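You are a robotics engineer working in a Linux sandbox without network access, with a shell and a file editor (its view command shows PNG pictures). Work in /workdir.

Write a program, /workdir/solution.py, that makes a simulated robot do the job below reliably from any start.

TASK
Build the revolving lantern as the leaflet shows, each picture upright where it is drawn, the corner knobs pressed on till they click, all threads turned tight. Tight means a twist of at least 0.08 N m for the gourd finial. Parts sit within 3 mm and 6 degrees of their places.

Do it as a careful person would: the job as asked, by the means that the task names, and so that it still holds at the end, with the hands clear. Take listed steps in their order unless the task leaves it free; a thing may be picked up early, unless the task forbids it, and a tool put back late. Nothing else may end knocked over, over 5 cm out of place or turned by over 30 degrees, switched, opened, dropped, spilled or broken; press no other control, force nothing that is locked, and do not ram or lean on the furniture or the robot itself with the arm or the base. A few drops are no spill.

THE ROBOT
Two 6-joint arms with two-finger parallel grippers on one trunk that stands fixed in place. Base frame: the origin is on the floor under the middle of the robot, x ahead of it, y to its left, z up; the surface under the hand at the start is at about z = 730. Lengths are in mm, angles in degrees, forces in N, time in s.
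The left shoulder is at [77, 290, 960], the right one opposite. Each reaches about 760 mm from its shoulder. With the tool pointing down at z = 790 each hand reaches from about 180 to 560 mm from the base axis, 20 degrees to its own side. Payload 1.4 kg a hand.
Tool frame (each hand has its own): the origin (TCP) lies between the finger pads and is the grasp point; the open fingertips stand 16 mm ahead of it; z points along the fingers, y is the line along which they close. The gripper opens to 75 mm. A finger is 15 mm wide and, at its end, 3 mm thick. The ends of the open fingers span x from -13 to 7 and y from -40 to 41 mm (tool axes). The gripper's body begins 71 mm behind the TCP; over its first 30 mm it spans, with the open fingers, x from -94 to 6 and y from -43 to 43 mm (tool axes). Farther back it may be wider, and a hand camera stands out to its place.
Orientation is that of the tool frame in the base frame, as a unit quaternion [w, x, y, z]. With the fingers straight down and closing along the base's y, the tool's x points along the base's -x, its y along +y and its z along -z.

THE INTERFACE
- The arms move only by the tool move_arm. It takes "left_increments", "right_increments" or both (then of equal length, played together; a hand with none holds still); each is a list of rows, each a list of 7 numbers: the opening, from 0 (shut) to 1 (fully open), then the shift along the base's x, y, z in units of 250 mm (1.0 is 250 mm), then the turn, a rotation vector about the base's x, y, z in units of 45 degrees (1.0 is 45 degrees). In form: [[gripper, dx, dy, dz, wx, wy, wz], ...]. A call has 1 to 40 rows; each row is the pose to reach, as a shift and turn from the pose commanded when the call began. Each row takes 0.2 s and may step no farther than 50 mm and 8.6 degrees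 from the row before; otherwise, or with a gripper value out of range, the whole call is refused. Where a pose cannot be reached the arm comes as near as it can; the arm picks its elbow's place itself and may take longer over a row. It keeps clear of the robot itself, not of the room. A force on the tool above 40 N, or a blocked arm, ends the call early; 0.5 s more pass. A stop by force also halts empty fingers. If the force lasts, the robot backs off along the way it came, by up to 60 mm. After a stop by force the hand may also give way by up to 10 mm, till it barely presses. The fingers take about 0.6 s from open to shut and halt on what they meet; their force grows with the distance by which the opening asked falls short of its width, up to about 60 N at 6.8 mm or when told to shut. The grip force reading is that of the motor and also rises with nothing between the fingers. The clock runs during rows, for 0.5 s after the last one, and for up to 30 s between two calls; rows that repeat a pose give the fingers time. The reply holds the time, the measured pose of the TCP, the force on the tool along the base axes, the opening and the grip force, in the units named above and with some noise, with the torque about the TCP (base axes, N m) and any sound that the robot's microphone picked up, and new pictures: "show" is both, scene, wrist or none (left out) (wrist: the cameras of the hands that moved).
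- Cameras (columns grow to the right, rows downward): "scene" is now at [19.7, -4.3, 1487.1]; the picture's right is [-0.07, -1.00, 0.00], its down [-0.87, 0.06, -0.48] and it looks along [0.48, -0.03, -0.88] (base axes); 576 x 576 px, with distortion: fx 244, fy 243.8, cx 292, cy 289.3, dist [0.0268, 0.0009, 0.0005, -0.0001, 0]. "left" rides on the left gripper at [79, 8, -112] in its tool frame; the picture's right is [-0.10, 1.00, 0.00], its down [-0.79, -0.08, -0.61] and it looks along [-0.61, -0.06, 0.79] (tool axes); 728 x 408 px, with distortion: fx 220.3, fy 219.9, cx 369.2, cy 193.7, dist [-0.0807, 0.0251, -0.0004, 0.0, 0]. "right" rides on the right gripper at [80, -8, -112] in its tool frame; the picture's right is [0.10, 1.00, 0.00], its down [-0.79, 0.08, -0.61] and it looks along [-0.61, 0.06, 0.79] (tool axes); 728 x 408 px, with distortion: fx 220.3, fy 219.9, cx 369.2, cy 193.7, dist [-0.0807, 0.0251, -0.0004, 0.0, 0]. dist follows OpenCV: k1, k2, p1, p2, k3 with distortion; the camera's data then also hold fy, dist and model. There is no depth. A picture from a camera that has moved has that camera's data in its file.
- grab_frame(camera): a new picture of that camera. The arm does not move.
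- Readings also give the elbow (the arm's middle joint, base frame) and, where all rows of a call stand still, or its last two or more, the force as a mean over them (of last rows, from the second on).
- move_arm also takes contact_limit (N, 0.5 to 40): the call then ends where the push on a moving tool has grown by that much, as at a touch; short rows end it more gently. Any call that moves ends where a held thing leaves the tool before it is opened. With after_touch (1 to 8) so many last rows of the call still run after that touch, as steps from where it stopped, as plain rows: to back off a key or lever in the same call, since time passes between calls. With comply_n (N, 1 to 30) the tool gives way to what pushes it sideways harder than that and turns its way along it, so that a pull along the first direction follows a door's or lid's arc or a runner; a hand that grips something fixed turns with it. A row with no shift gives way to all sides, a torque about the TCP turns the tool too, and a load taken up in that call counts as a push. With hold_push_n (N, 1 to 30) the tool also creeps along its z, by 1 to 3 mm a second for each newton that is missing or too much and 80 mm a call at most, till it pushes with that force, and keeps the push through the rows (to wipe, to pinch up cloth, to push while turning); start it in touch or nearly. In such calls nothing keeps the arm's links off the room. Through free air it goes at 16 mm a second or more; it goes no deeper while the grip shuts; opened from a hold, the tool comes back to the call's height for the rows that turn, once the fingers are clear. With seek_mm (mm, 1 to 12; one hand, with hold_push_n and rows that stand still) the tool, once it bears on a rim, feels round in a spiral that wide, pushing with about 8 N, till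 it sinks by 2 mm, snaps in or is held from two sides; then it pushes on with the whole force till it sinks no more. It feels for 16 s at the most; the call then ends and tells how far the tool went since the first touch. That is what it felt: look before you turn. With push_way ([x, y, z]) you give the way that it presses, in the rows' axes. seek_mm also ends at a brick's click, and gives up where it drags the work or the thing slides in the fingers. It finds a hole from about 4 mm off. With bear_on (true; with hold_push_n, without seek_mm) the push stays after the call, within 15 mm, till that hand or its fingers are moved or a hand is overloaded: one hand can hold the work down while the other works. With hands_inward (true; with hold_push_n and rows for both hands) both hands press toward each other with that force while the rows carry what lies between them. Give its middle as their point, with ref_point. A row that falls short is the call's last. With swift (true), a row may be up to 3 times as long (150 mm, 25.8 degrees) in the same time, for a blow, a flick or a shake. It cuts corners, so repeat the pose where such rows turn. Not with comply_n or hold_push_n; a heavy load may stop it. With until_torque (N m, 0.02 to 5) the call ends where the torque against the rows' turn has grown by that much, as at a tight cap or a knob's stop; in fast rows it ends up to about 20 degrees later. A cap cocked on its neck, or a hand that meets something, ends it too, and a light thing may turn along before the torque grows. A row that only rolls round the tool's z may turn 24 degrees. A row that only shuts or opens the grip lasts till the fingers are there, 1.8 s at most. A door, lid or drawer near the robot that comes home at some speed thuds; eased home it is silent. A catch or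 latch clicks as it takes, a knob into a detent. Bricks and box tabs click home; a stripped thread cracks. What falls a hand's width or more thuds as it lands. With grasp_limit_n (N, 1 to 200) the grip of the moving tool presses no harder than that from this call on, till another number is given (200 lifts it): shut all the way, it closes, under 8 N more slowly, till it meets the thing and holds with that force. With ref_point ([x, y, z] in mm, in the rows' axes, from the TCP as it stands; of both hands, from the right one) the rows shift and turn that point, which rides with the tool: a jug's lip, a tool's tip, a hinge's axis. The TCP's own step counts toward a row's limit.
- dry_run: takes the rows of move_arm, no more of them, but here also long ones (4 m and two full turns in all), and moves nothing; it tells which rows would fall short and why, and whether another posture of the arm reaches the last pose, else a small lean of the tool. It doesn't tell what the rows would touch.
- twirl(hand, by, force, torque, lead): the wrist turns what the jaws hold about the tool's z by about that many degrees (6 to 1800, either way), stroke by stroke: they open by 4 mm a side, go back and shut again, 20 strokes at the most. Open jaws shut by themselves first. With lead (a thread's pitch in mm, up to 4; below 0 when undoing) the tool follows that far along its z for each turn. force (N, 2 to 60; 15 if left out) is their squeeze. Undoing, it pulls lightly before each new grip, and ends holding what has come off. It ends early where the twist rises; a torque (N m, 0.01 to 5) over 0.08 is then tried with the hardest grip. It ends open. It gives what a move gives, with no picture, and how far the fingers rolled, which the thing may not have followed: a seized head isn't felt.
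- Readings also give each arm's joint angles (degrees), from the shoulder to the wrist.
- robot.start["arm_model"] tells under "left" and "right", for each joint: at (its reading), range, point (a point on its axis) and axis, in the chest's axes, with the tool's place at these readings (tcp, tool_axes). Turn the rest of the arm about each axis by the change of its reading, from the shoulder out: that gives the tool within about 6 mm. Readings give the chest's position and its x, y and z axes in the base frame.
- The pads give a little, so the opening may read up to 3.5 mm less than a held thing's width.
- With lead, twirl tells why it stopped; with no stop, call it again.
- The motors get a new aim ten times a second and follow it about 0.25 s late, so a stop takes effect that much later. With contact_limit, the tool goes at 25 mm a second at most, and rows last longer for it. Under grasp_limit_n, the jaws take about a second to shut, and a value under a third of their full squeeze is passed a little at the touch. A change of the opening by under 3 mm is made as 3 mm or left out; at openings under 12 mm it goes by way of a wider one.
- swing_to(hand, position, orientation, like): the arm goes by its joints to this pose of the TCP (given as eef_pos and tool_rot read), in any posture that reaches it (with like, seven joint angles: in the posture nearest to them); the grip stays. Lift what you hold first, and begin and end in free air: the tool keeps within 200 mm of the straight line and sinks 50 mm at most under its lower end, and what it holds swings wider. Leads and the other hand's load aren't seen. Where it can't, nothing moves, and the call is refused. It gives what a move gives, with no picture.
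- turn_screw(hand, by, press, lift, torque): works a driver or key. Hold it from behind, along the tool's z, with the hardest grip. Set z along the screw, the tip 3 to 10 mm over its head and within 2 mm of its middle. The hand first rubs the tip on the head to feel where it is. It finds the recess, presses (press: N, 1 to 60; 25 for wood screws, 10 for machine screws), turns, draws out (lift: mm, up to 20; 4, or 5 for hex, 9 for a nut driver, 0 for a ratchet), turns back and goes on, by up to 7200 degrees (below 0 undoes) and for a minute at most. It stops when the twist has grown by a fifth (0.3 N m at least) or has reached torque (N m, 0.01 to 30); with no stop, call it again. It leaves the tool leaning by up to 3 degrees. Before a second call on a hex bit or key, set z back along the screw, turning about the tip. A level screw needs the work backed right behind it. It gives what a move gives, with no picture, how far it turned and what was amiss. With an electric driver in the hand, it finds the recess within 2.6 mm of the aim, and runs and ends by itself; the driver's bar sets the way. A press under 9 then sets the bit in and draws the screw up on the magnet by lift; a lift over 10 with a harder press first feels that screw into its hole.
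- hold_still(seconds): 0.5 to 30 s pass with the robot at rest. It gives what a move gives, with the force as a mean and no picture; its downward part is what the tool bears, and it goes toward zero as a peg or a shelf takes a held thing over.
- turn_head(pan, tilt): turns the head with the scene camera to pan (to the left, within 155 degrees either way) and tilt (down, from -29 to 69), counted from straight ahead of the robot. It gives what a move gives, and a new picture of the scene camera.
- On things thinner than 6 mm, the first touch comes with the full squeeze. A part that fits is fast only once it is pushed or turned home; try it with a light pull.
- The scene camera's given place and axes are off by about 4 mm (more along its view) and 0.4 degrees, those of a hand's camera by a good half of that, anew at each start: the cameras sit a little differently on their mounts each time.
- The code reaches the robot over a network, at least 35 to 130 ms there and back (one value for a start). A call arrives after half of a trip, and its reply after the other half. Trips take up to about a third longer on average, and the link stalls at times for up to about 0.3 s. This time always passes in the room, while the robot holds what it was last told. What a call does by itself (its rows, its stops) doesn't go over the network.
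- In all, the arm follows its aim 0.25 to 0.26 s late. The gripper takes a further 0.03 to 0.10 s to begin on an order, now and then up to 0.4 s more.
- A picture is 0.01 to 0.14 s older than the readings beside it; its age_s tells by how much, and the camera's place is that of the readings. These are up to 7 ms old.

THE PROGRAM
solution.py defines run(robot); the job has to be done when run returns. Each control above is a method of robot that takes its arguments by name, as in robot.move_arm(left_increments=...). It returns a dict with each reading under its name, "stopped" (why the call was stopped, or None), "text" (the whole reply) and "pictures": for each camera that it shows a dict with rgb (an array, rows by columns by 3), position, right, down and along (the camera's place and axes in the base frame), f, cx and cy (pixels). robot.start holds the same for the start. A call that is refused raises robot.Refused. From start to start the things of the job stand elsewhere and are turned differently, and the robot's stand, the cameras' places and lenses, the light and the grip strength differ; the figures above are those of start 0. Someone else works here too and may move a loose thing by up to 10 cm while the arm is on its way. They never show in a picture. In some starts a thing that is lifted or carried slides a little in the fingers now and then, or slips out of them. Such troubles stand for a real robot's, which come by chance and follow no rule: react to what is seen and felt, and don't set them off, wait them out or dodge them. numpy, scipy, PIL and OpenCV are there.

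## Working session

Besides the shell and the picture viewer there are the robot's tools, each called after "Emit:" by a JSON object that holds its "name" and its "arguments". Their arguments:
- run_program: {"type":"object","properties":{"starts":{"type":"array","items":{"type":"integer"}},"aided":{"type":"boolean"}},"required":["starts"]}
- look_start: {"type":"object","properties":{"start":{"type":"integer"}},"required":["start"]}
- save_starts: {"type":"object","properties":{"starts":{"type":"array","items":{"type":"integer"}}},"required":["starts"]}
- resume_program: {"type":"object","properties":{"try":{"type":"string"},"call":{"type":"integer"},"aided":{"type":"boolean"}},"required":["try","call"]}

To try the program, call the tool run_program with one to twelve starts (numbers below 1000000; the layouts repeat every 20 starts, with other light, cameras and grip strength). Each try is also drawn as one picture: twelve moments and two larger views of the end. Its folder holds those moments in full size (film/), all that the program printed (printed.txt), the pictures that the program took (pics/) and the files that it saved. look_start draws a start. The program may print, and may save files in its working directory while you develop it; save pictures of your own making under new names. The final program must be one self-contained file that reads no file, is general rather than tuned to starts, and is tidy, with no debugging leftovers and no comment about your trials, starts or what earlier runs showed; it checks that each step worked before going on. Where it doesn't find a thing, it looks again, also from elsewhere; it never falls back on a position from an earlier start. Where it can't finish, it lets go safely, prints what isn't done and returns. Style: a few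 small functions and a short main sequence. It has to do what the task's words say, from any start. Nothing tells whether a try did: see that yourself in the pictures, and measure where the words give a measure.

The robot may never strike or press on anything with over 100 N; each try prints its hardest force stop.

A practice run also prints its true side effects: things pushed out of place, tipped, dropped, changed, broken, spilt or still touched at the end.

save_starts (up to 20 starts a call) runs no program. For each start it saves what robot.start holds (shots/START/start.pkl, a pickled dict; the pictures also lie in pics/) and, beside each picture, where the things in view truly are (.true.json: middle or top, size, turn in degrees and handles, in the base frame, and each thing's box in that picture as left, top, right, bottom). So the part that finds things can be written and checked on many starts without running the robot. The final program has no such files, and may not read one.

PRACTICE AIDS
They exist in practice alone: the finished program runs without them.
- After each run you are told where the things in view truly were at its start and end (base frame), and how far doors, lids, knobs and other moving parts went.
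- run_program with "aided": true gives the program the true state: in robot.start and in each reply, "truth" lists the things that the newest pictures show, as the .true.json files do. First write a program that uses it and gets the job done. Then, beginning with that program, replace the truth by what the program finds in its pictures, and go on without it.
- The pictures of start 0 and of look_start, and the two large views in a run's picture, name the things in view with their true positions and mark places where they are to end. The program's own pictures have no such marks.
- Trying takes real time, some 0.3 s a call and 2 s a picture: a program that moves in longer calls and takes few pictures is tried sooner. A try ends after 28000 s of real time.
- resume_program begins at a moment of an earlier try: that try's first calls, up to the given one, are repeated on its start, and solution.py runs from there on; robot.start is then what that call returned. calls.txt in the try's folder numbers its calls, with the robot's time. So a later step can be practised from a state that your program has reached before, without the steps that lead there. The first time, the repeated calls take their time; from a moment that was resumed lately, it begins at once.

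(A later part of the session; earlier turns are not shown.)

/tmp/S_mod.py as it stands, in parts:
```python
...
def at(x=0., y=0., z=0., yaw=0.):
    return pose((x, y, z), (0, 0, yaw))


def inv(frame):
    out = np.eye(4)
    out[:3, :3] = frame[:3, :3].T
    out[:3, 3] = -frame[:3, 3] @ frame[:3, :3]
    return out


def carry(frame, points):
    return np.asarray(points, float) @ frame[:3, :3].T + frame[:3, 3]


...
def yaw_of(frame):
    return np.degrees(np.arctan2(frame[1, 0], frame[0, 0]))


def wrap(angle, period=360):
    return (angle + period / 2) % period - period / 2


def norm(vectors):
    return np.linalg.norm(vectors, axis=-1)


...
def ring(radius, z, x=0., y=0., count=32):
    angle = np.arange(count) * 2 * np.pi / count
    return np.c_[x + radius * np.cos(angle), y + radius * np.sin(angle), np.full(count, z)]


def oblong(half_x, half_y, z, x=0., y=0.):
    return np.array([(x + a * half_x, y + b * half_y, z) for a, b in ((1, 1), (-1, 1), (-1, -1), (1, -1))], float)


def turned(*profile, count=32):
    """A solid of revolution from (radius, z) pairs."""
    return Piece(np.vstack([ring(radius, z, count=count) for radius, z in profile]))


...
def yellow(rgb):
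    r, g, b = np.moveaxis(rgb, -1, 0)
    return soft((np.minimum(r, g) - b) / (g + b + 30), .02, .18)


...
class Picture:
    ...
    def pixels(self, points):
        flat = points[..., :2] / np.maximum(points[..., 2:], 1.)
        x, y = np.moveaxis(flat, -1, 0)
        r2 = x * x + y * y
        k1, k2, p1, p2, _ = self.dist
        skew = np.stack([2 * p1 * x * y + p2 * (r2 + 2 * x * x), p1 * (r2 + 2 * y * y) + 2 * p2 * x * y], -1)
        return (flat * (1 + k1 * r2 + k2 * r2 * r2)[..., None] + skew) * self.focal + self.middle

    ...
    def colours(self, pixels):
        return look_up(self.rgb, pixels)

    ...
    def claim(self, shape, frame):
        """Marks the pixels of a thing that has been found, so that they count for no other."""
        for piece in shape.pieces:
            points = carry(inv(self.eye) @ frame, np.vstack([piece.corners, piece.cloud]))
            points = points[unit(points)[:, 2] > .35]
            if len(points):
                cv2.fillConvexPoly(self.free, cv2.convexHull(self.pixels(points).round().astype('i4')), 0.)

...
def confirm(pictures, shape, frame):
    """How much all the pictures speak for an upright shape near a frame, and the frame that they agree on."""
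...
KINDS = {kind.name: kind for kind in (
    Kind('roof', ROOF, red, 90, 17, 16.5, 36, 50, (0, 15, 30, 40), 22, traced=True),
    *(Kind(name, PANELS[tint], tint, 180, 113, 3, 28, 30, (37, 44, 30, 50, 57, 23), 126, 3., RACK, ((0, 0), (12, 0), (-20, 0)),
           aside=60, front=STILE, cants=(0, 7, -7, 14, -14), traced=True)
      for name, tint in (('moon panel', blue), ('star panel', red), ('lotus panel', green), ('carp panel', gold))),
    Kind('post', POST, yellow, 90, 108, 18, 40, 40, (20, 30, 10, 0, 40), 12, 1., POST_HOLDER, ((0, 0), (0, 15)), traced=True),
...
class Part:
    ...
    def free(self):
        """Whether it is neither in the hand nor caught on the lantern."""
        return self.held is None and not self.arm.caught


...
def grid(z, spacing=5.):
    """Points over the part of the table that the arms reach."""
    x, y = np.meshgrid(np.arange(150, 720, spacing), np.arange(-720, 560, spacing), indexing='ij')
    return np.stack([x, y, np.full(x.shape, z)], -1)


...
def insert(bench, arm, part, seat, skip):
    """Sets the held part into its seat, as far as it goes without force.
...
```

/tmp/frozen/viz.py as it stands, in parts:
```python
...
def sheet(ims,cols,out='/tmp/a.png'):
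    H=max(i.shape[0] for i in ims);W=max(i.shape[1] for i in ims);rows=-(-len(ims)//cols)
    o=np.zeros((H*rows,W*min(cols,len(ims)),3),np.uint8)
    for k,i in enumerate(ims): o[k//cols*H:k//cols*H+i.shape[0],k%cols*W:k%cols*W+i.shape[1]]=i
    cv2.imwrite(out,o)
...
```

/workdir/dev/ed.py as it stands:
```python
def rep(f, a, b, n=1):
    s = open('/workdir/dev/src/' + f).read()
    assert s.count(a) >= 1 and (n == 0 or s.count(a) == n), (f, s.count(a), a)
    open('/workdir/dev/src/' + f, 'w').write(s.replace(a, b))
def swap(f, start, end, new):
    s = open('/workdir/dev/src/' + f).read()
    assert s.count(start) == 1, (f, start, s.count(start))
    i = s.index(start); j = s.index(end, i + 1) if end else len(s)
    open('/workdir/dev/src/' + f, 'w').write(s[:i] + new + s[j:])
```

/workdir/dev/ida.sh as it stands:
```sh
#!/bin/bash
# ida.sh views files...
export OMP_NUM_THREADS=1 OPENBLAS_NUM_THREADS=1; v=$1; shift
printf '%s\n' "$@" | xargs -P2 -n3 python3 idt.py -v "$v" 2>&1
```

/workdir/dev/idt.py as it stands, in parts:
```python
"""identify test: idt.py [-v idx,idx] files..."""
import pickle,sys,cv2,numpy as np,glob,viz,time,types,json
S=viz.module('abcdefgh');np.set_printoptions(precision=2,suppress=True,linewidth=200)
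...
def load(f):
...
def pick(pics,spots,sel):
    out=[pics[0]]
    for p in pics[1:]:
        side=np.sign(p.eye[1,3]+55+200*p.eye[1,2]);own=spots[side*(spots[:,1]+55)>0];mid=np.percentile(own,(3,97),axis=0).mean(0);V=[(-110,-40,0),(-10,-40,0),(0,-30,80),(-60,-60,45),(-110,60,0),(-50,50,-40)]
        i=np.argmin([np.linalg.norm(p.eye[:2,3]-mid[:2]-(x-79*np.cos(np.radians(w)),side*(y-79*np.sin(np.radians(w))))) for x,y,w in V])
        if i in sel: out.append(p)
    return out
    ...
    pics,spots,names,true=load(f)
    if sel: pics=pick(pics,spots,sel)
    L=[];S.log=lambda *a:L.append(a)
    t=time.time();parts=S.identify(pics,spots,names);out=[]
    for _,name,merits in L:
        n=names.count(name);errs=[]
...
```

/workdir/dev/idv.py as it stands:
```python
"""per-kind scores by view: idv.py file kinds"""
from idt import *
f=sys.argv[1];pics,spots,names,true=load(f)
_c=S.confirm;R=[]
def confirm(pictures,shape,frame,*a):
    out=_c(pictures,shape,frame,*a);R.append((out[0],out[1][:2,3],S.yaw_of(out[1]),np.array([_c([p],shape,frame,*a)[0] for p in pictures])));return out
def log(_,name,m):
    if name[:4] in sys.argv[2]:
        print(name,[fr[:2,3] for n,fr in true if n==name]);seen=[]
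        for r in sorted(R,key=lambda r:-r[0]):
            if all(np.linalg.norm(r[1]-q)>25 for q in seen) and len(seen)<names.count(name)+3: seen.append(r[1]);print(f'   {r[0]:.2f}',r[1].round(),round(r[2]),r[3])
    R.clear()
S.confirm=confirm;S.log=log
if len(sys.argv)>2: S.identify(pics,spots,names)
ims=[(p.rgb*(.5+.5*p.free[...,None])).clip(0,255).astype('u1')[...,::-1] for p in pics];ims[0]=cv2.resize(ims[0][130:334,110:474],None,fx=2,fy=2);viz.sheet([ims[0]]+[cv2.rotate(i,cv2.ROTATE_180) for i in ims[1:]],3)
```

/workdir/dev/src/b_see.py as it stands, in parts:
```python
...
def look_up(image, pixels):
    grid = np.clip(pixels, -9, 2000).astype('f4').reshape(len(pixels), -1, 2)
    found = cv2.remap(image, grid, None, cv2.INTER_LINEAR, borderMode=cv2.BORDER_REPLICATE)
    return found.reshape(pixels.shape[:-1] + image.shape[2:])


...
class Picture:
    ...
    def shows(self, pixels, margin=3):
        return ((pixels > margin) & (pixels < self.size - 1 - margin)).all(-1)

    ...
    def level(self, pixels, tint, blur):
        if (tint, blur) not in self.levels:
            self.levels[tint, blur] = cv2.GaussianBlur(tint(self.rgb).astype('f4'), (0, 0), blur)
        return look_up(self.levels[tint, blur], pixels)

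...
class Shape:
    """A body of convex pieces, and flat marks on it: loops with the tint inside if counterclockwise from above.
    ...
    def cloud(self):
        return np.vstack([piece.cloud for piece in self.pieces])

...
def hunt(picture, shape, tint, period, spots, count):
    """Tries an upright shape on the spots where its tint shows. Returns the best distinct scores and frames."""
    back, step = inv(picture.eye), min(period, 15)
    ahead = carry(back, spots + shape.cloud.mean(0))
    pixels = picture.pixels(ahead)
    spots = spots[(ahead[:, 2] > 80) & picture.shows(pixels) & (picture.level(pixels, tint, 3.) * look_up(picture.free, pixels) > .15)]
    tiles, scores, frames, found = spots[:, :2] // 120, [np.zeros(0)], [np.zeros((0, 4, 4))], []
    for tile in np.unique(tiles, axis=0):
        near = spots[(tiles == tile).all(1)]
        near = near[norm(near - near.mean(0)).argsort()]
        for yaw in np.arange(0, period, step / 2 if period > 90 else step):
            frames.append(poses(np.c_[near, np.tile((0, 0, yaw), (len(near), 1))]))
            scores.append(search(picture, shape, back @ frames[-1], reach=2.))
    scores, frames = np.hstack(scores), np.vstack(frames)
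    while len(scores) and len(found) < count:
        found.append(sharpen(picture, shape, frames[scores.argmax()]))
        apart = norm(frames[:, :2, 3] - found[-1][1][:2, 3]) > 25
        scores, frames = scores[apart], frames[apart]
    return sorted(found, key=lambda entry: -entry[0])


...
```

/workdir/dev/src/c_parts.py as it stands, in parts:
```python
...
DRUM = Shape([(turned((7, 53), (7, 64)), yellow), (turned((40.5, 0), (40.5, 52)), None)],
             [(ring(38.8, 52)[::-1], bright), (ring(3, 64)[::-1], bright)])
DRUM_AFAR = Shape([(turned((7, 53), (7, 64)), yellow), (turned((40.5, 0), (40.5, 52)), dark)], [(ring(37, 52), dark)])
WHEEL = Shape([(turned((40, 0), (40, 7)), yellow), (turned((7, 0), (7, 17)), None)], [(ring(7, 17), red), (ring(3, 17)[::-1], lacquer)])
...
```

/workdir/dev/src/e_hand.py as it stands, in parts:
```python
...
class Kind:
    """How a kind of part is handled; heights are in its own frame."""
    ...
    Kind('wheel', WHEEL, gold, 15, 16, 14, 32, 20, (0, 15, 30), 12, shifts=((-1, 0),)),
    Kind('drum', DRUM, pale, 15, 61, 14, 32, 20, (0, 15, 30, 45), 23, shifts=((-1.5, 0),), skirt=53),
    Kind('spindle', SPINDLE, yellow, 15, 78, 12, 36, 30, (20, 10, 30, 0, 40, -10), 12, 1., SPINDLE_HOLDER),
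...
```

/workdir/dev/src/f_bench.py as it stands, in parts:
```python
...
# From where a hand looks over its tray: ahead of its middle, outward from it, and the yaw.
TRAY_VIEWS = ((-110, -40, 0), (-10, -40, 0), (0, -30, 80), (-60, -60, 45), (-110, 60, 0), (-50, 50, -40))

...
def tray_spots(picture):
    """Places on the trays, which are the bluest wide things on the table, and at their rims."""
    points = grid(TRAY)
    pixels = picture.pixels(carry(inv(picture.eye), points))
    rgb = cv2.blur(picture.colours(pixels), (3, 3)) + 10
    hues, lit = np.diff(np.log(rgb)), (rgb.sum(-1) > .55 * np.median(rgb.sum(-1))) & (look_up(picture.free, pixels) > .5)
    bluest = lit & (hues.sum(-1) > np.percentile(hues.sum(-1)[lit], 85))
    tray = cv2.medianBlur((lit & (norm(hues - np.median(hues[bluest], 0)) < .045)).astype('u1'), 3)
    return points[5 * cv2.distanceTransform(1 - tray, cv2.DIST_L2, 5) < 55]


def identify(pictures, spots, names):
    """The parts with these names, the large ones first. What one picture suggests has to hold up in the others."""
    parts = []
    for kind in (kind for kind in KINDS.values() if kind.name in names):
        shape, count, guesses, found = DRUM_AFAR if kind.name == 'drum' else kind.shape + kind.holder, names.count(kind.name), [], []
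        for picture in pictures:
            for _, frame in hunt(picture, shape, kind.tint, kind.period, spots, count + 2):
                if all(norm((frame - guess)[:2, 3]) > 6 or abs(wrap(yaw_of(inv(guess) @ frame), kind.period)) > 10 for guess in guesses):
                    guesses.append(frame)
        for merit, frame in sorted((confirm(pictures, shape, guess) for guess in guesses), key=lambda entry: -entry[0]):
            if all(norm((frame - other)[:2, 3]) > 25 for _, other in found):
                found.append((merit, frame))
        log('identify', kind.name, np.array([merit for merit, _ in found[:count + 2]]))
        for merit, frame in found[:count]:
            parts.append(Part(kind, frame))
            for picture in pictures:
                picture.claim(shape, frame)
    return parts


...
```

```bash
cd /workdir/dev; cat > /tmp/q.py <<'E'
import sys;sys.path.insert(0,'/workdir/dev')
from idt import *
pics,spots,names,true=load(sys.argv[1])
for p in pics:
    for n,fr in true:
        q=S.carry(S.inv(p.eye),[fr[:3,3]])
        if q[0,2]>0: cv2.circle(p.rgb,tuple(p.pixels(q)[0].round().astype(int).tolist()),3,(255,0,255),-1)
ims=[cv2.resize(cv2.rotate((p.rgb*(.6+.4*p.free[...,None])).clip(0,255).astype('u1')[...,::-1],cv2.ROTATE_180)[100:],None,fx=.85,fy=.85,interpolation=cv2.INTER_AREA) for p in pics[1:7]];viz.sheet(ims,3)
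E
python3 /tmp/q.py ../runs/039_start13/view*.pkl
```

```text
Traceback (most recent call last):
  File "/tmp/q.py", line 7, in <module>
    if q[0,2]>0: cv2.circle(p.rgb,tuple(p.pixels(q)[0].round().astype(int).tolist()),3,(255,0,255),-1)
                 ~~~~~~~~~~^^^^^^^^^^^^^^^^^^^^^^^^^^^^^^^^^^^^^^^^^^^^^^^^^^^^^^^^^^^^^^^^^^^^^^^^^^^
cv2.error: OpenCV(4.12.0) :-1: error: (-5:Bad argument) in function 'circle'
> Overload resolution failed:
>  - Can't parse 'center'. Sequence item with index 1 has a wrong type
>  - Can't parse 'center'. Sequence item with index 1 has a wrong type
```

View /tmp/a.png

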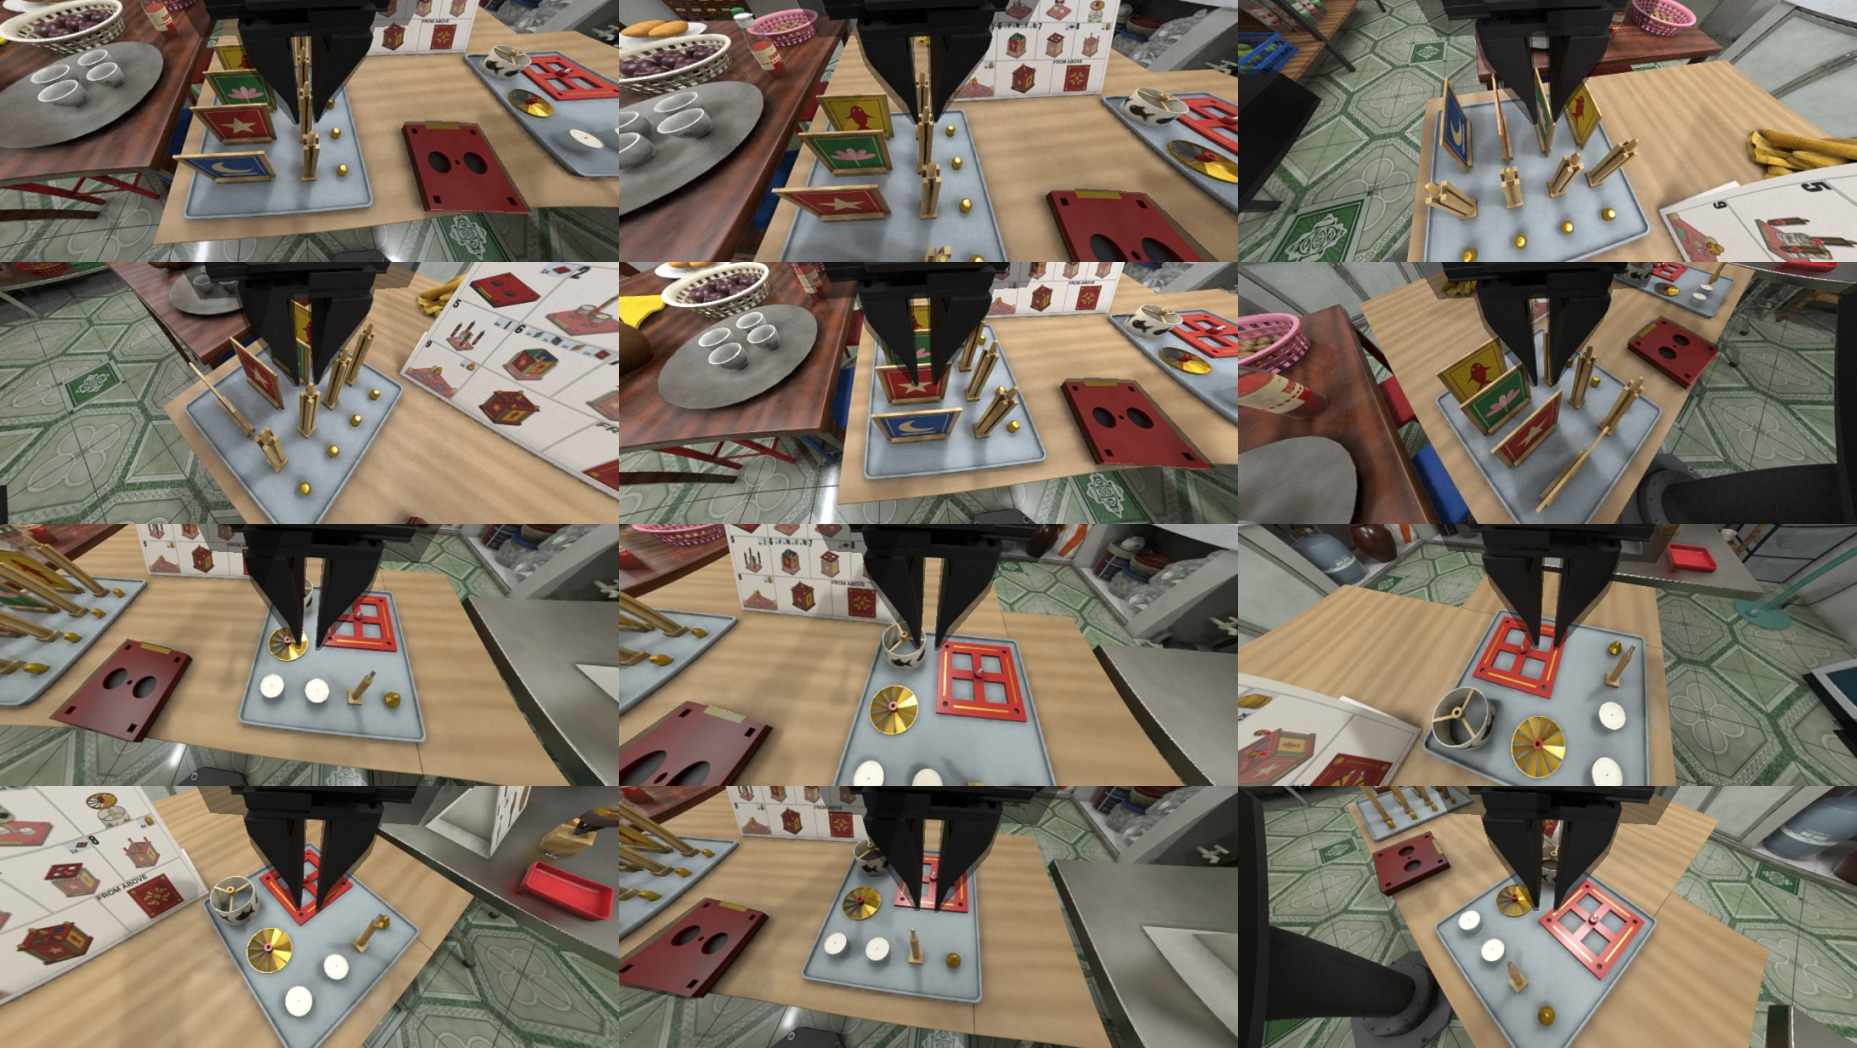

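```bash
cd /workdir/dev; sed -i 's/p.pixels(q)\[0\].round()/p.pixels(q)[0].clip(-99,999).round()/' /tmp/q.py; python3 /tmp/q.py ../runs/039_start13/view*.pkl && echo ok
```

```text
ok
```

View /tmp/a.png

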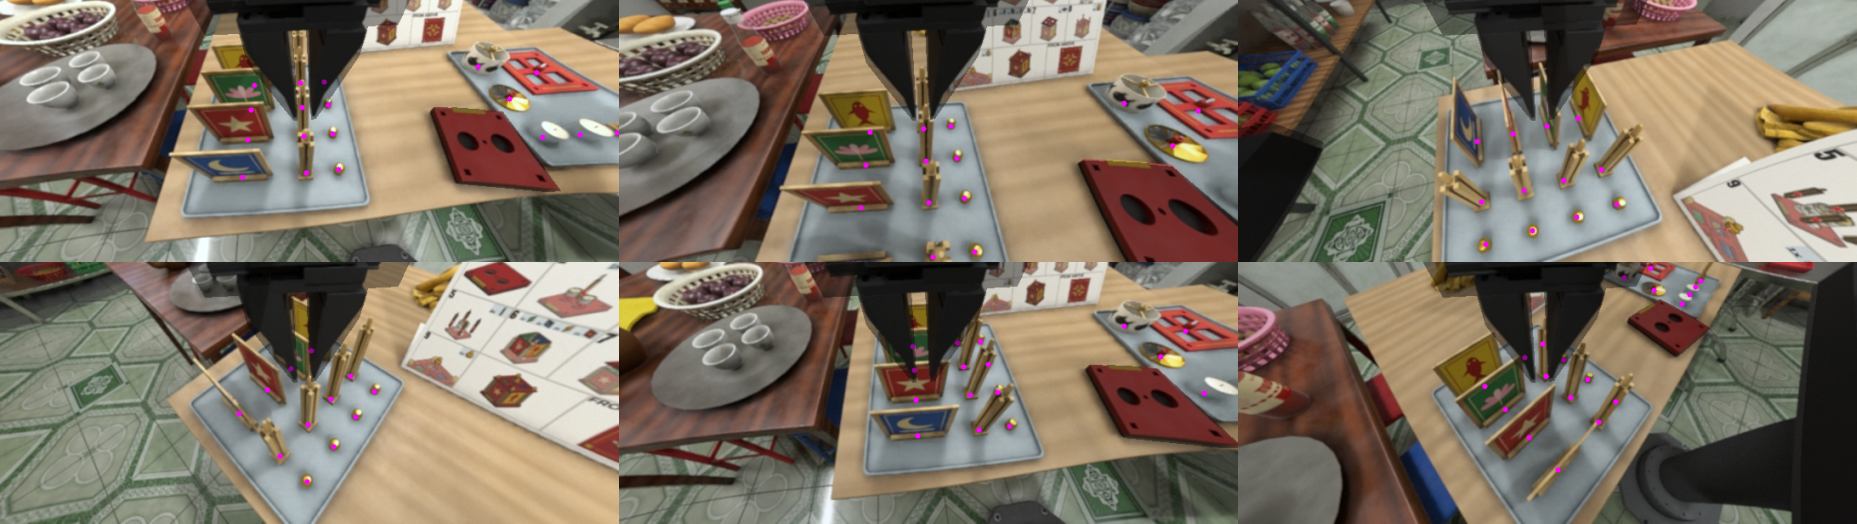

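```bash
cd /workdir/dev; sed -i 's/^_c=S.confirm/pics=pick(pics,spots,(0,1,2,3));_c=S.confirm/' idv.py; python3 idv.py ../runs/039_start13/view*.pkl carp,post,drum,spin,lotu;  python3 idv.py ../runs/039_start3/view*.pkl drum
```

```text
lotus panel [array([532., 408.])]
   0.73 [530. 407.] 86 [0.13 0.18 0.21 0.1  0.11 0.   0.   0.   0.  ]
   0.20 [499. 397.] 134 [ 0.02  0.04  0.06  0.    0.05  0.02 -0.    0.    0.  ]
   0.19 [530. 375.] 83 [0.04 0.04 0.01 0.01 0.01 0.06 0.03 0.   0.  ]
   0.11 [567. 392.] 46 [-0.05  0.01  0.05 -0.02  0.01  0.08  0.03  0.    0.  ]
carp panel [array([602., 406.])]
   0.34 [561. 339.] 64 [0.07 0.05 0.03 0.02 0.02 0.01 0.13 0.   0.  ]
   0.32 [597. 345.] 83 [ 0.06  0.01 -0.01 -0.    0.01  0.1   0.15  0.    0.  ]
   0.28 [569. 297.] 9 [ 0.08  0.09  0.07  0.06  0.04 -0.08  0.01  0.    0.  ]
   0.22 [511. 300.] 7 [-0.01  0.11  0.09  0.02  0.   -0.    0.    0.    0.  ]
post [array([390., 302.]), array([460., 300.]), array([530., 298.]), array([600., 296.])]
   1.21 [391. 302.] -1 [ 0.22  0.27  0.2   0.24  0.29 -0.01  0.    0.    0.  ]
   1.07 [462. 300.] -1 [ 0.24  0.19  0.24  0.23  0.24 -0.07 -0.    0.    0.  ]
   0.70 [603. 298.] 10 [ 0.26  0.02  0.1   0.24  0.2  -0.07 -0.06  0.    0.  ]
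   0.40 [ 414. -332.] 50 [ 0.2   0.01  0.    0.    0.    0.11  0.05  0.04 -0.02]
   0.25 [586. 317.] 12 [-0.07  0.    0.   -0.1  -0.02  0.25  0.19  0.    0.  ]
   0.20 [ 480. -188.] 75 [ 0.04  0.02  0.01  0.    0.    0.   -0.    0.11  0.02]
   0.15 [394. 245.] 39 [ 0.15  0.05 -0.   -0.03  0.03 -0.05  0.    0.    0.  ]
drum [array([ 620., -200.])]
   0.31 [ 619. -196.] -3 [ 0.1   0.03 -0.02  0.    0.    0.04  0.04  0.09  0.03]
   0.08 [363. 553.] -12 [ 0.17 -0.02  0.   -0.05 -0.02  0.    0.    0.    0.  ]
   0.06 [ 584. -195.] 2 [ 0.06 -0.05 -0.02  0.    0.    0.05 -0.02  0.01  0.03]
   0.06 [391. 533.] -7 [ 0.12  0.03 -0.   -0.05 -0.03  0.    0.    0.    0.  ]
spindle [array([ 410., -330.])]
   1.02 [505. 239.] 9 [ 0.06  0.05 -0.03  0.34  0.28  0.06  0.26  0.    0.  ]
   0.45 [587. 344.] 0 [0.01 0.   0.   0.26 0.   0.1  0.07 0.   0.  ]
   0.41 [391. 365.] 0 [0.06 0.03 0.07 0.09 0.16 0.   0.   0.   0.  ]
   0.40 [438. 240.] -1 [ 0.1  -0.05 -0.1  -0.1   0.5   0.06 -0.01  0.    0.  ]
drum [array([ 570., -300.])]
   0.33 [ 665. -217.] -5 [ 0.21 -0.    0.01  0.   -0.    0.    0.04  0.03  0.05]
   0.31 [ 570. -300.] 1 [0.05 0.04 0.03 0.   0.   0.05 0.05 0.07 0.04]
   0.17 [ 535. -298.] -6 [ 0.08 -0.   -0.    0.    0.    0.05 -0.01  0.02  0.04]
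   0.13 [432. 430.] 6 [ 0.09  0.05 -0.    0.03 -0.02  0.    0.    0.    0.  ]
```

```bash
cd /workdir/dev; cat > /tmp/q.py <<'E'
import sys;sys.path.insert(0,'/workdir/dev')
from idt import *
ims=[]
for s in (3,10,11):
    pics,spots,names,true=load(glob.glob(f'../runs/039_start{s}/view*.pkl')[0]);fr=[f for n,f in true if n=='drum'][0]
    for p in [pics[0]]+pick(pics,spots,(1,2,3))[-3:]:
        X,Y=np.meshgrid(np.arange(55,-55,-.5),np.arange(55,-55,-.5),indexing='ij');P=np.stack([X,Y,0*X+53],-1)+fr[:3,3]
        rgb=p.colours(p.pixels(S.carry(S.inv(p.eye),P)));im=rgb.clip(0,255).astype('u1')[...,::-1].copy();cv2.circle(im,(110,110),81,(255,0,255),1)
        ims.append(np.hstack([im,cv2.cvtColor((S.yellow(rgb)*255).astype('u1'),8)]))
viz.sheet(ims,4)
E
python3 /tmp/q.py && echo ok
```

```text
ok
```

View /tmp/a.png

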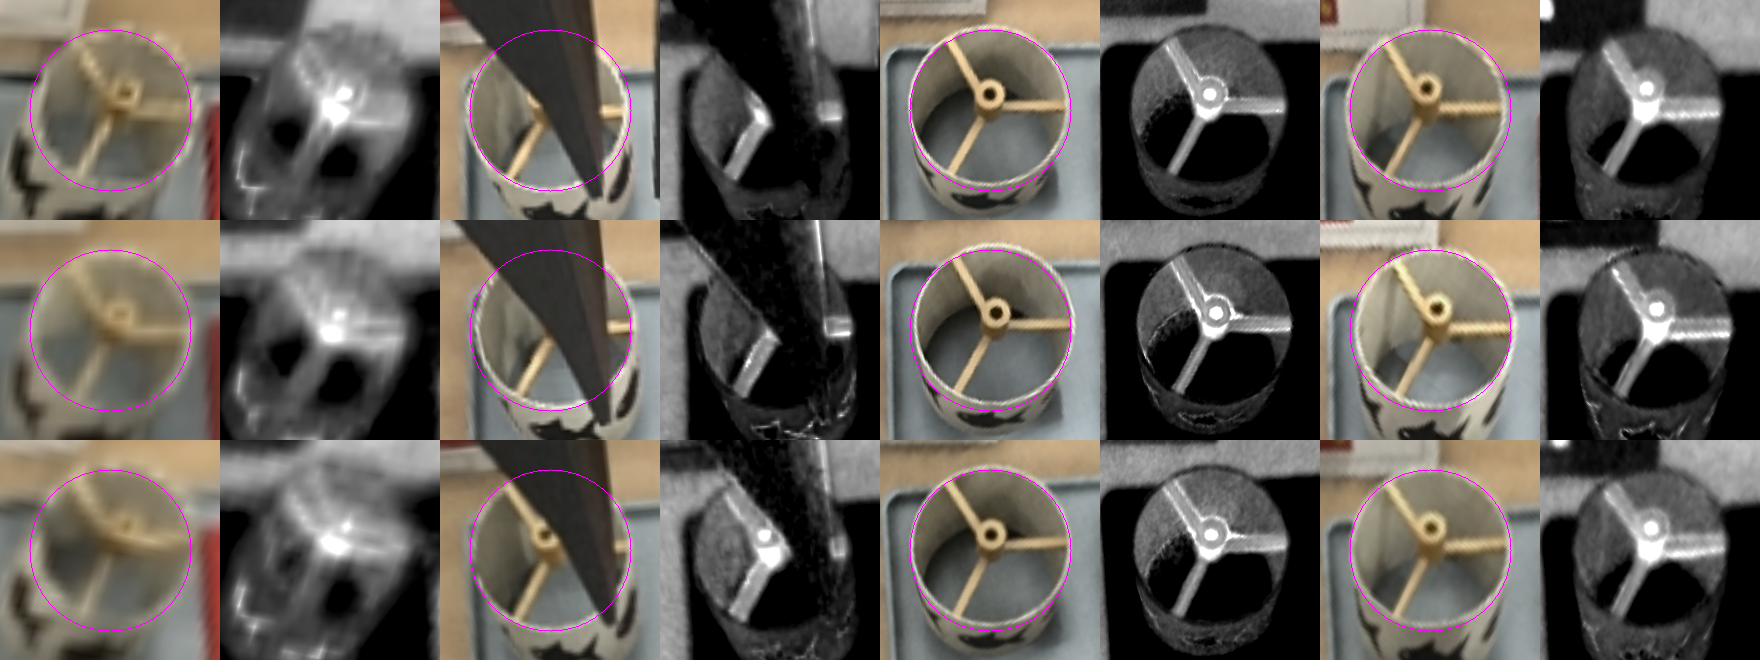

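```bash
cd /workdir/dev; python3 - <<'E'
from ed import *
swap('c_parts.py','DRUM_AFAR =','WHEEL =','''DRUM_AFAR = Shape([(turned((7, 53), (7, 64)), yellow), (turned((40.5, 0), (40.5, 52)), None)], [(ring(37, 52), dark)]
                  + [(carry(at(yaw=yaw), oblong(14, 2.5, 52.5, 22)), tint) for yaw in (0, 120, 240) for tint in (yellow, bright)])
''')
rep('e_hand.py',"Kind('drum', DRUM, pale,","Kind('drum', DRUM, yellow,")
swap('b_see.py','    ahead = carry(back, spots + shape.cloud.mean(0))','    tiles, scores','''    ahead = carry(back, spots[:, None] + np.outer((.2, .5, .85), (0, 0, shape.cloud[:, 2].max())))
    pixels = picture.pixels(ahead)
    tinted = picture.level(pixels, tint, 2.5) * look_up(picture.free, pixels) > .2
    spots = spots[(tinted & picture.shows(pixels) & (ahead[..., 2] > 80)).any(1)]
''')
swap('f_bench.py',"        shape, count, guesses, found =","        for merit, frame in sorted",'''        shape, period = (DRUM_AFAR, 120) if kind.shape is DRUM else (kind.shape + kind.holder, kind.period)
        count, guesses, found = names.count(kind.name), [], []
        for picture in pictures:
            for _, frame in hunt(picture, shape, kind.tint, period, spots, count + 2):
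                if all(norm((frame - guess)[:2, 3]) > 6 or abs(wrap(yaw_of(inv(guess) @ frame), period)) > 10 for guess in guesses):
                    guesses.append(frame)
''')
E
./ida.sh 0,1,2,3 ../runs/039_start*/view*.pkl
```

```text
039_0/85 8 40s roof 1.28/0.23 1,0|moon 0.86/0.39 4,0|star 1.19/0.27 3,2|lotu 1.02/0.41 1,1|carp 0.79/0.31 3,1|post 1.27/0.38 2,2|whee 1.99/-0.08 1|drum 0.48/0.07 1|spin 1.54/0.69 1|cand 1.56/0.80 3|fini 1.14/0.57 3|knob 1.40/0.01 2
039_11/91 9 54s roof 1.13/0.24 2,1|moon 0.51/0.25 0,2|star 1.14/0.44 3,0|lotu 1.04/0.31 2,3|carp 0.81/0.44 1,1|post 1.28/0.40 2,8|whee 1.95/-0.06 1|drum 0.31/0.06 2|spin 2.16/0.94 2|cand 1.66/0.46 3|fini 1.39/0.45 7|knob 1.22/-0.07 3
039_1/96 8 38s roof 0.85/0.18 1,0|moon 0.76/0.03 5,1|star 1.08/0.23 2,0|lotu 0.79/0.22 2,3|carp 0.80/0.20 1,0|post 1.26/0.27 3,4|whee 1.77/0.02 1|drum 0.37/-0.04 3|spin 1.55/0.82 5|cand 1.28/0.62 3|fini 0.95/0.49 4|knob 1.14/0.11 2
039_13/103 9 41s roof 1.12/0.22 7,2|moon 0.51/0.13 3,0|star 0.99/0.26 2,0|lotu 0.68/0.27 3,2|carp 0.35/0.32 75,24!!!|post 0.71/0.33 4,12|whee 2.05/-0.14 4|drum 0.41/0.03 8|spin 1.99/0.65 5|cand 1.90/0.57 2|fini 1.24/0.41 6|knob 0.53/0.23 2
039_10/92 9 46s roof 1.38/0.30 1,0|moon 0.72/0.18 1,0|star 1.31/0.55 1,1|lotu 1.20/0.38 1,1|carp 0.87/0.47 2,1|post 1.37/0.34 4,6|whee 2.22/-0.01 1|drum 0.39/0.09 3|spin 2.17/0.77 4|cand 1.96/0.65 1|fini 1.54/0.50 0|knob 1.78/0.14 8
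039_14/91 9 44s roof 1.70/0.36 4,1|moon 0.75/0.24 5,1|star 1.37/0.59 4,2|lotu 1.11/0.46 2,2|carp 0.81/0.33 3,0|post 1.35/0.35 3,7|whee 2.48/-0.08 2|drum 0.57/-0.06 2|spin 2.01/0.95 5|cand 1.91/0.52 3|fini 1.26/0.65 5|knob 1.38/0.01 6
039_18/114 9 45s roof 1.25/0.24 2,0|moon 0.66/0.20 1,0|star 1.15/0.36 4,1|lotu 0.96/0.30 3,3|carp 0.87/0.27 1,2|post 1.42/0.31 2,7|whee 2.09/-0.21 1|drum 0.47/0.08 1|spin 2.03/0.64 1|cand 1.57/0.43 2|fini 1.41/0.60 2|knob 1.42/0.08 2
039_6/89 9 46s roof 0.88/0.25 2,0|moon 0.63/0.20 1,0|star 1.12/0.49 3,1|lotu 1.00/0.30 2,2|carp 0.77/0.16 1,4|post 1.27/0.26 3,6|whee 1.94/0.04 1|drum 0.45/0.03 3|spin 1.49/1.00 5|cand 1.17/0.54 2|fini 0.79/0.60 3|knob 1.14/0.02 3
039_3/94 9 44s roof 1.30/0.30 2,0|moon 0.83/0.03 1,1|star 0.98/0.38 1,0|lotu 0.91/0.27 3,4|carp 0.89/0.35 2,1|post 1.32/0.30 2,7|whee 2.02/0.03 1|drum 0.47/-0.05 2|spin 2.07/0.79 3|cand 1.67/0.80 2|fini 1.51/0.47 3|knob 1.48/0.08 5
039_7/91 9 50s roof 1.35/0.29 5,0|moon 0.60/0.15 2,1|star 1.24/0.48 2,1|lotu 1.02/0.38 1,3|carp 0.65/0.59 4,2|post 1.29/0.27 5,3|whee 2.07/0.01 3|drum 0.51/0.02 5|spin 1.44/0.95 1|cand 1.33/0.63 4|fini 0.88/0.54 3|knob 1.34/0.16 9
039_5/92 9 43s roof 1.14/0.22 3,0|moon 0.67/0.23 3,0|star 1.25/0.42 2,1|lotu 1.12/0.34 2,2|carp 0.74/0.40 5,1|post 1.28/0.35 3,4|whee 1.79/0.02 2|drum 0.43/0.03 4|spin 1.76/0.83 4|cand 1.60/0.94 3|fini 1.03/0.55 1|knob 1.48/0.08 5
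039_8/88 9 43s roof 1.46/0.40 3,0|moon 0.53/0.16 3,1|star 1.04/0.53 4,0|lotu 0.96/0.32 2,1|carp 0.76/0.20 6,1|post 1.12/0.38 3,6|whee 2.35/-0.20 1|drum 0.63/-0.05 2|spin 1.70/0.87 4|cand 1.54/0.62 2|fini 0.70/0.45 5|knob 1.25/0.06 3
```

```bash
cd /workdir/dev; cat > /tmp/q.py <<'E'
import sys;sys.path.insert(0,'/workdir/dev')
from idt import *
for s in (13,7):
    pics,spots,names,true=load(glob.glob(f'../runs/039_start{s}/view*.pkl')[0]);pics=pick(pics,spots,(0,1,2,3))[:5];T=dict(true);k=S.KINDS['carp panel'];sh=k.shape+k.holder
    for n in ('moon panel','star panel','lotus panel'):
        for p in pics: p.claim(S.KINDS[n].shape,T[n])
    print(s,T['carp panel'][:2,3],'spot',S.norm(spots[:,:2]-T['carp panel'][:2,3]).min(),[round(S.confirm([p],sh,T['carp panel'])[0],2) for p in pics])
    for p in pics: print('  ',[(round(a,2),f[:2,3].round().tolist(),round(S.yaw_of(f))) for a,f in S.hunt(p,sh,k.tint,180,spots,3)])
E
python3 /tmp/q.py | sed 's/np.float64//g'
```

```text
13 [602. 406.] spot 37.48332962798263 [(0.16), (0.06), (0.19), (0.12), (0.06)]
   [((0.21), [595.0, 337.0], 89), ((0.18), [561.0, 341.0], 66), ((0.17), [495.0, 322.0], 44)]
   [((0.21), [451.0, 294.0], -3), ((0.2), [513.0, 300.0], 6), ((0.13), [612.0, 297.0], 9)]
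   [((0.34), [511.0, -213.0], 95), ((0.18), [510.0, 299.0], 6), ((0.17), [600.0, 295.0], 8)]
   [((0.12), [565.0, 337.0], 62), ((0.11), [653.0, 320.0], 35), ((0.09), [455.0, 233.0], 72)]
   [((0.17), [584.0, 305.0], -6), ((0.09), [665.0, 313.0], 24), ((0.08), [545.0, 310.0], 12)]
7 [548. 226.] spot 2.23606797749979 [(0.18), (0.06), (0.19), (0.09), (0.03)]
   [((0.26), [557.0, 232.0], 91), ((0.23), [390.0, 124.0], 2), ((0.16), [481.0, 128.0], -2)]
   [((0.14), [481.0, 117.0], 5), ((0.12), [579.0, 97.0], 153), ((0.09), [371.0, 85.0], 134)]
   [((0.28), [547.0, 223.0], 88), ((0.24), [433.0, -366.0], 86), ((0.05), [434.0, -391.0], 93)]
   [((0.17), [550.0, 220.0], 86), ((0.13), [371.0, 105.0], 20), ((0.1), [600.0, 135.0], 14)]
   [((0.25), [527.0, 113.0], 175), ((0.21), [554.0, 123.0], 172), ((0.06), [535.0, 138.0], 38)]
```

```bash
cd /workdir/dev; cat > /tmp/q.py <<'E'
import sys;sys.path.insert(0,'/workdir/dev')
from idt import *
ims=[]
for f in sorted(glob.glob('../runs/039_start*/view*.pkl'))+['../runs/038_start'+x for x in ('2/view92.pkl','4/view79.pkl','9/view91.pkl','17/view80.pkl')]:
    pics,spots,names,true=load(f);p=pics[0];G=S.grid(736.);im=p.colours(p.pixels(S.carry(S.inv(p.eye),G))).clip(0,255).astype('u1')[...,::-1].copy()
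    m=np.zeros(G.shape[:2],'u1');m[((spots[:,0]-150)/5).astype(int),((spots[:,1]+720)/5).astype(int)]=1
    d=cv2.distanceTransform(np.pad(m,1),cv2.DIST_L2,5)[1:-1,1:-1]*5
    print(f[8:-4],min((round(float(d[int((fr[0,3]-150)/5),int((fr[1,3]+720)/5)])),n) for n,fr in true),end=' ; ')
    im[(d>0)&(d<6)]=(255,0,255);ims.append(cv2.resize(im[::-1,::-1],None,fx=1.7,fy=1.7))
viz.sheet(ims,4)
E
python3 /tmp/q.py && echo ok
```

```text
039_start0/view85 (16, 'carp panel') ; 039_start1/view96 (25, 'carp panel') ; 039_start10/view92 (20, 'carp panel') ; 039_start11/view91 (10, 'carp panel') ; 039_start13/view103 (0, 'carp panel') ; 039_start14/view91 (25, 'carp panel') ; 039_start18/view114 (15, 'carp panel') ; 039_start3/view94 (18, 'carp panel') ; 039_start5/view92 (5, 'carp panel') ; 039_start6/view89 (18, 'moon panel') ; 039_start7/view91 (15, 'carp panel') ; 039_start8/view88 (14, 'carp panel') ; 038_start2/view92 (15, 'carp panel') ; 038_start4/view79 (15, 'carp panel') ; 038_start9/view91 (15, 'carp panel') ; 038_start17/view80 (25, 'carp panel') ; ok
```

View /tmp/a.png

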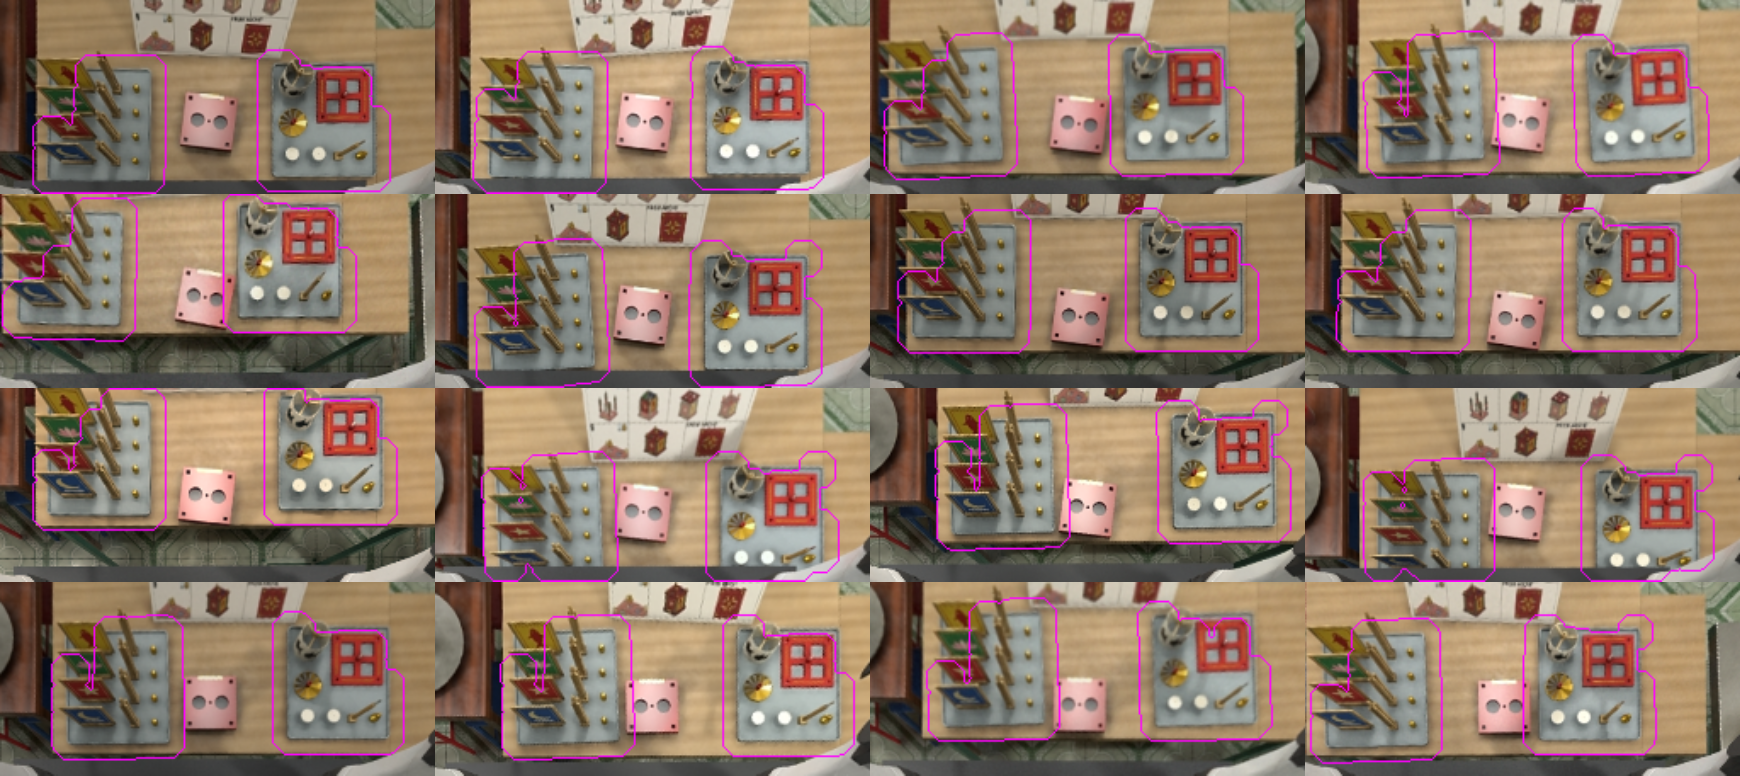

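```bash
cd /workdir/dev; python3 - <<'E'
from ed import *
rep('f_bench.py',"""    return points[5 * cv2.distanceTransform(1 - tray, cv2.DIST_L2, 5) < 55]
""","""    near = cv2.dilate(tray, np.ones((17, 17)))
    for column, row, columns, rows, _ in cv2.connectedComponentsWithStats(near)[2][1:]:
        near[row:row + rows, column:column + columns] = 1
    return points[near > 0]
""")
rep('f_bench.py',"Places on the trays, which are the bluest wide things on the table, and at their rims.","Places on and round the trays, which are the bluest wide things on the table.")
rep('f_bench.py',", (-110, 60, 0), (-50, 50, -40))",")")
s=open('idt.py').read()
s=s.replace("    if sel: pics=pick(pics,spots,sel)\n","    if sel: pics=pick(pics,spots,sel)\n    spots=S.tray_spots(pics[0])\n    if 'ORD' in os.environ: S.KINDS={n:S.KINDS[n] for w in os.environ['ORD'].split() for n in S.KINDS if n.startswith(w)}\n").replace("import pickle,","import os,pickle,")
open('idt.py','w').write(s)
E
ORD="roof moon star lotus post carp wheel drum spin cand knob fin" ./ida.sh 0,1,2,3 ../runs/039_start*/view*.pkl
```

```text
039_0/85 8 35s roof 1.28/0.23 1,0|moon 0.86/0.39 4,0|star 1.19/0.21 3,2|lotu 1.02/0.34 1,1|post 1.27/0.38 2,2|carp 0.78/0.30 3,1|whee 1.99/-0.06 1|drum 0.48/0.07 1|spin 1.54/0.69 1|cand 1.56/0.80 3|knob 1.44/1.40 655!!!|fini 0.67/0.46 3
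039_11/91 9 50s roof 1.13/0.24 2,1|moon 0.51/0.25 0,2|star 1.14/0.44 3,0|lotu 1.04/0.31 2,3|post 1.28/0.40 2,8|carp 0.83/0.16 1,1|whee 1.95/-0.04 1|drum 0.31/0.06 2|spin 2.16/0.94 2|cand 1.66/0.52 3|knob 1.41/1.22 614!!!|fini 0.65/0.37 8
039_1/96 8 34s roof 0.85/0.18 1,0|moon 0.76/0.03 5,1|star 1.08/0.23 2,0|lotu 0.79/0.26 2,3|post 1.26/0.27 3,4|carp 0.80/0.29 1,0|whee 1.77/-0.18 1|drum 0.37/-0.04 3|spin 1.55/0.82 5|cand 1.28/0.45 3|knob 1.27/1.14 633!!!|fini 0.60/0.43 4
039_13/103 9 39s roof 1.12/0.22 7,2|moon 0.51/-0.01 3,0|star 0.99/0.31 2,0|lotu 0.68/0.27 3,2|post 0.75/0.39 3,12|carp 0.60/0.35 21,20!!!|whee 2.05/-0.03 4|drum 0.41/0.08 8|spin 1.99/0.63 5|cand 1.90/0.64 2|knob 0.75/0.53 635!!!|fini 0.61/0.39 5
039_10/92 9 43s roof 1.38/0.29 1,0|moon 0.77/0.18 1,0|star 1.30/0.55 2,1|lotu 1.20/0.58 1,1|post 1.37/0.34 4,6|carp 0.85/0.36 1,2|whee 2.22/0.15 1|drum 0.40/0.09 3|spin 2.17/0.73 4|cand 1.96/0.65 1|knob 1.80/1.78 658!!!|fini 0.95/0.37 1
039_14/91 9 41s roof 1.70/0.36 4,1|moon 0.75/0.24 5,1|star 1.37/0.59 4,2|lotu 1.11/0.47 2,2|post 1.35/0.35 3,7|carp 0.85/0.28 3,0|whee 2.48/-0.03 2|drum 0.57/-0.03 2|spin 2.01/0.95 5|cand 1.91/0.47 3|knob 1.76/1.38 618!!!|fini 0.86/0.49 5
039_18/114 9 42s roof 1.25/0.24 2,0|moon 0.66/0.20 1,0|star 1.15/0.36 4,1|lotu 0.96/0.25 3,3|post 1.42/0.31 2,7|carp 0.90/0.32 1,2|whee 2.09/0.16 1|drum 0.47/0.03 1|spin 2.03/0.64 1|cand 1.57/0.45 2|knob 1.60/1.42 665!!!|fini 0.88/0.51 3
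039_6/89 9 41s roof 0.88/0.25 2,0|moon 0.63/0.20 1,0|star 1.12/0.49 3,1|lotu 1.00/0.30 2,2|post 1.27/0.29 3,6|carp 0.79/0.17 1,4|whee 1.94/0.04 1|drum 0.45/0.03 3|spin 1.52/1.00 5|cand 1.17/0.54 2|knob 1.14/1.09 3|fini 0.79/0.07 3
039_3/94 9 44s roof 1.30/0.30 2,0|moon 0.83/0.03 1,1|star 0.98/0.24 1,0|lotu 0.91/0.26 3,4|post 1.32/0.30 2,7|carp 0.92/0.30 2,1|whee 2.02/0.06 1|drum 0.48/0.03 2|spin 2.07/0.79 3|cand 1.67/0.78 2|knob 1.56/1.48 657!!!|fini 0.91/0.47 3
039_7/91 9 45s roof 1.35/0.29 5,0|moon 0.60/0.15 2,1|star 1.24/0.44 2,1|lotu 1.02/0.24 1,3|post 1.30/0.27 5,3|carp 0.68/0.18 4,2|whee 2.07/0.01 3|drum 0.49/0.06 6|spin 1.44/0.93 1|cand 1.33/0.63 4|knob 1.34/1.31 9|fini 0.88/0.14 3
039_5/92 9 44s roof 1.14/0.22 3,0|moon 0.67/0.23 3,0|star 1.25/0.42 2,1|lotu 1.12/0.37 2,2|post 1.28/0.35 3,4|carp 0.66/0.23 5,1|whee 1.79/0.02 2|drum 0.43/0.03 4|spin 1.76/0.83 4|cand 1.60/0.94 3|knob 1.48/1.46 5|fini 1.03/0.15 1
039_8/88 9 40s roof 1.46/0.40 3,0|moon 0.53/0.16 3,1|star 1.04/0.53 4,0|lotu 0.96/0.32 2,1|post 1.12/0.38 3,4|carp 0.77/0.08 6,1|whee 2.35/-0.07 1|drum 0.63/-0.04 2|spin 1.70/0.89 4|cand 1.54/0.62 2|knob 1.25/0.85 3|fini 0.70/0.06 5
```

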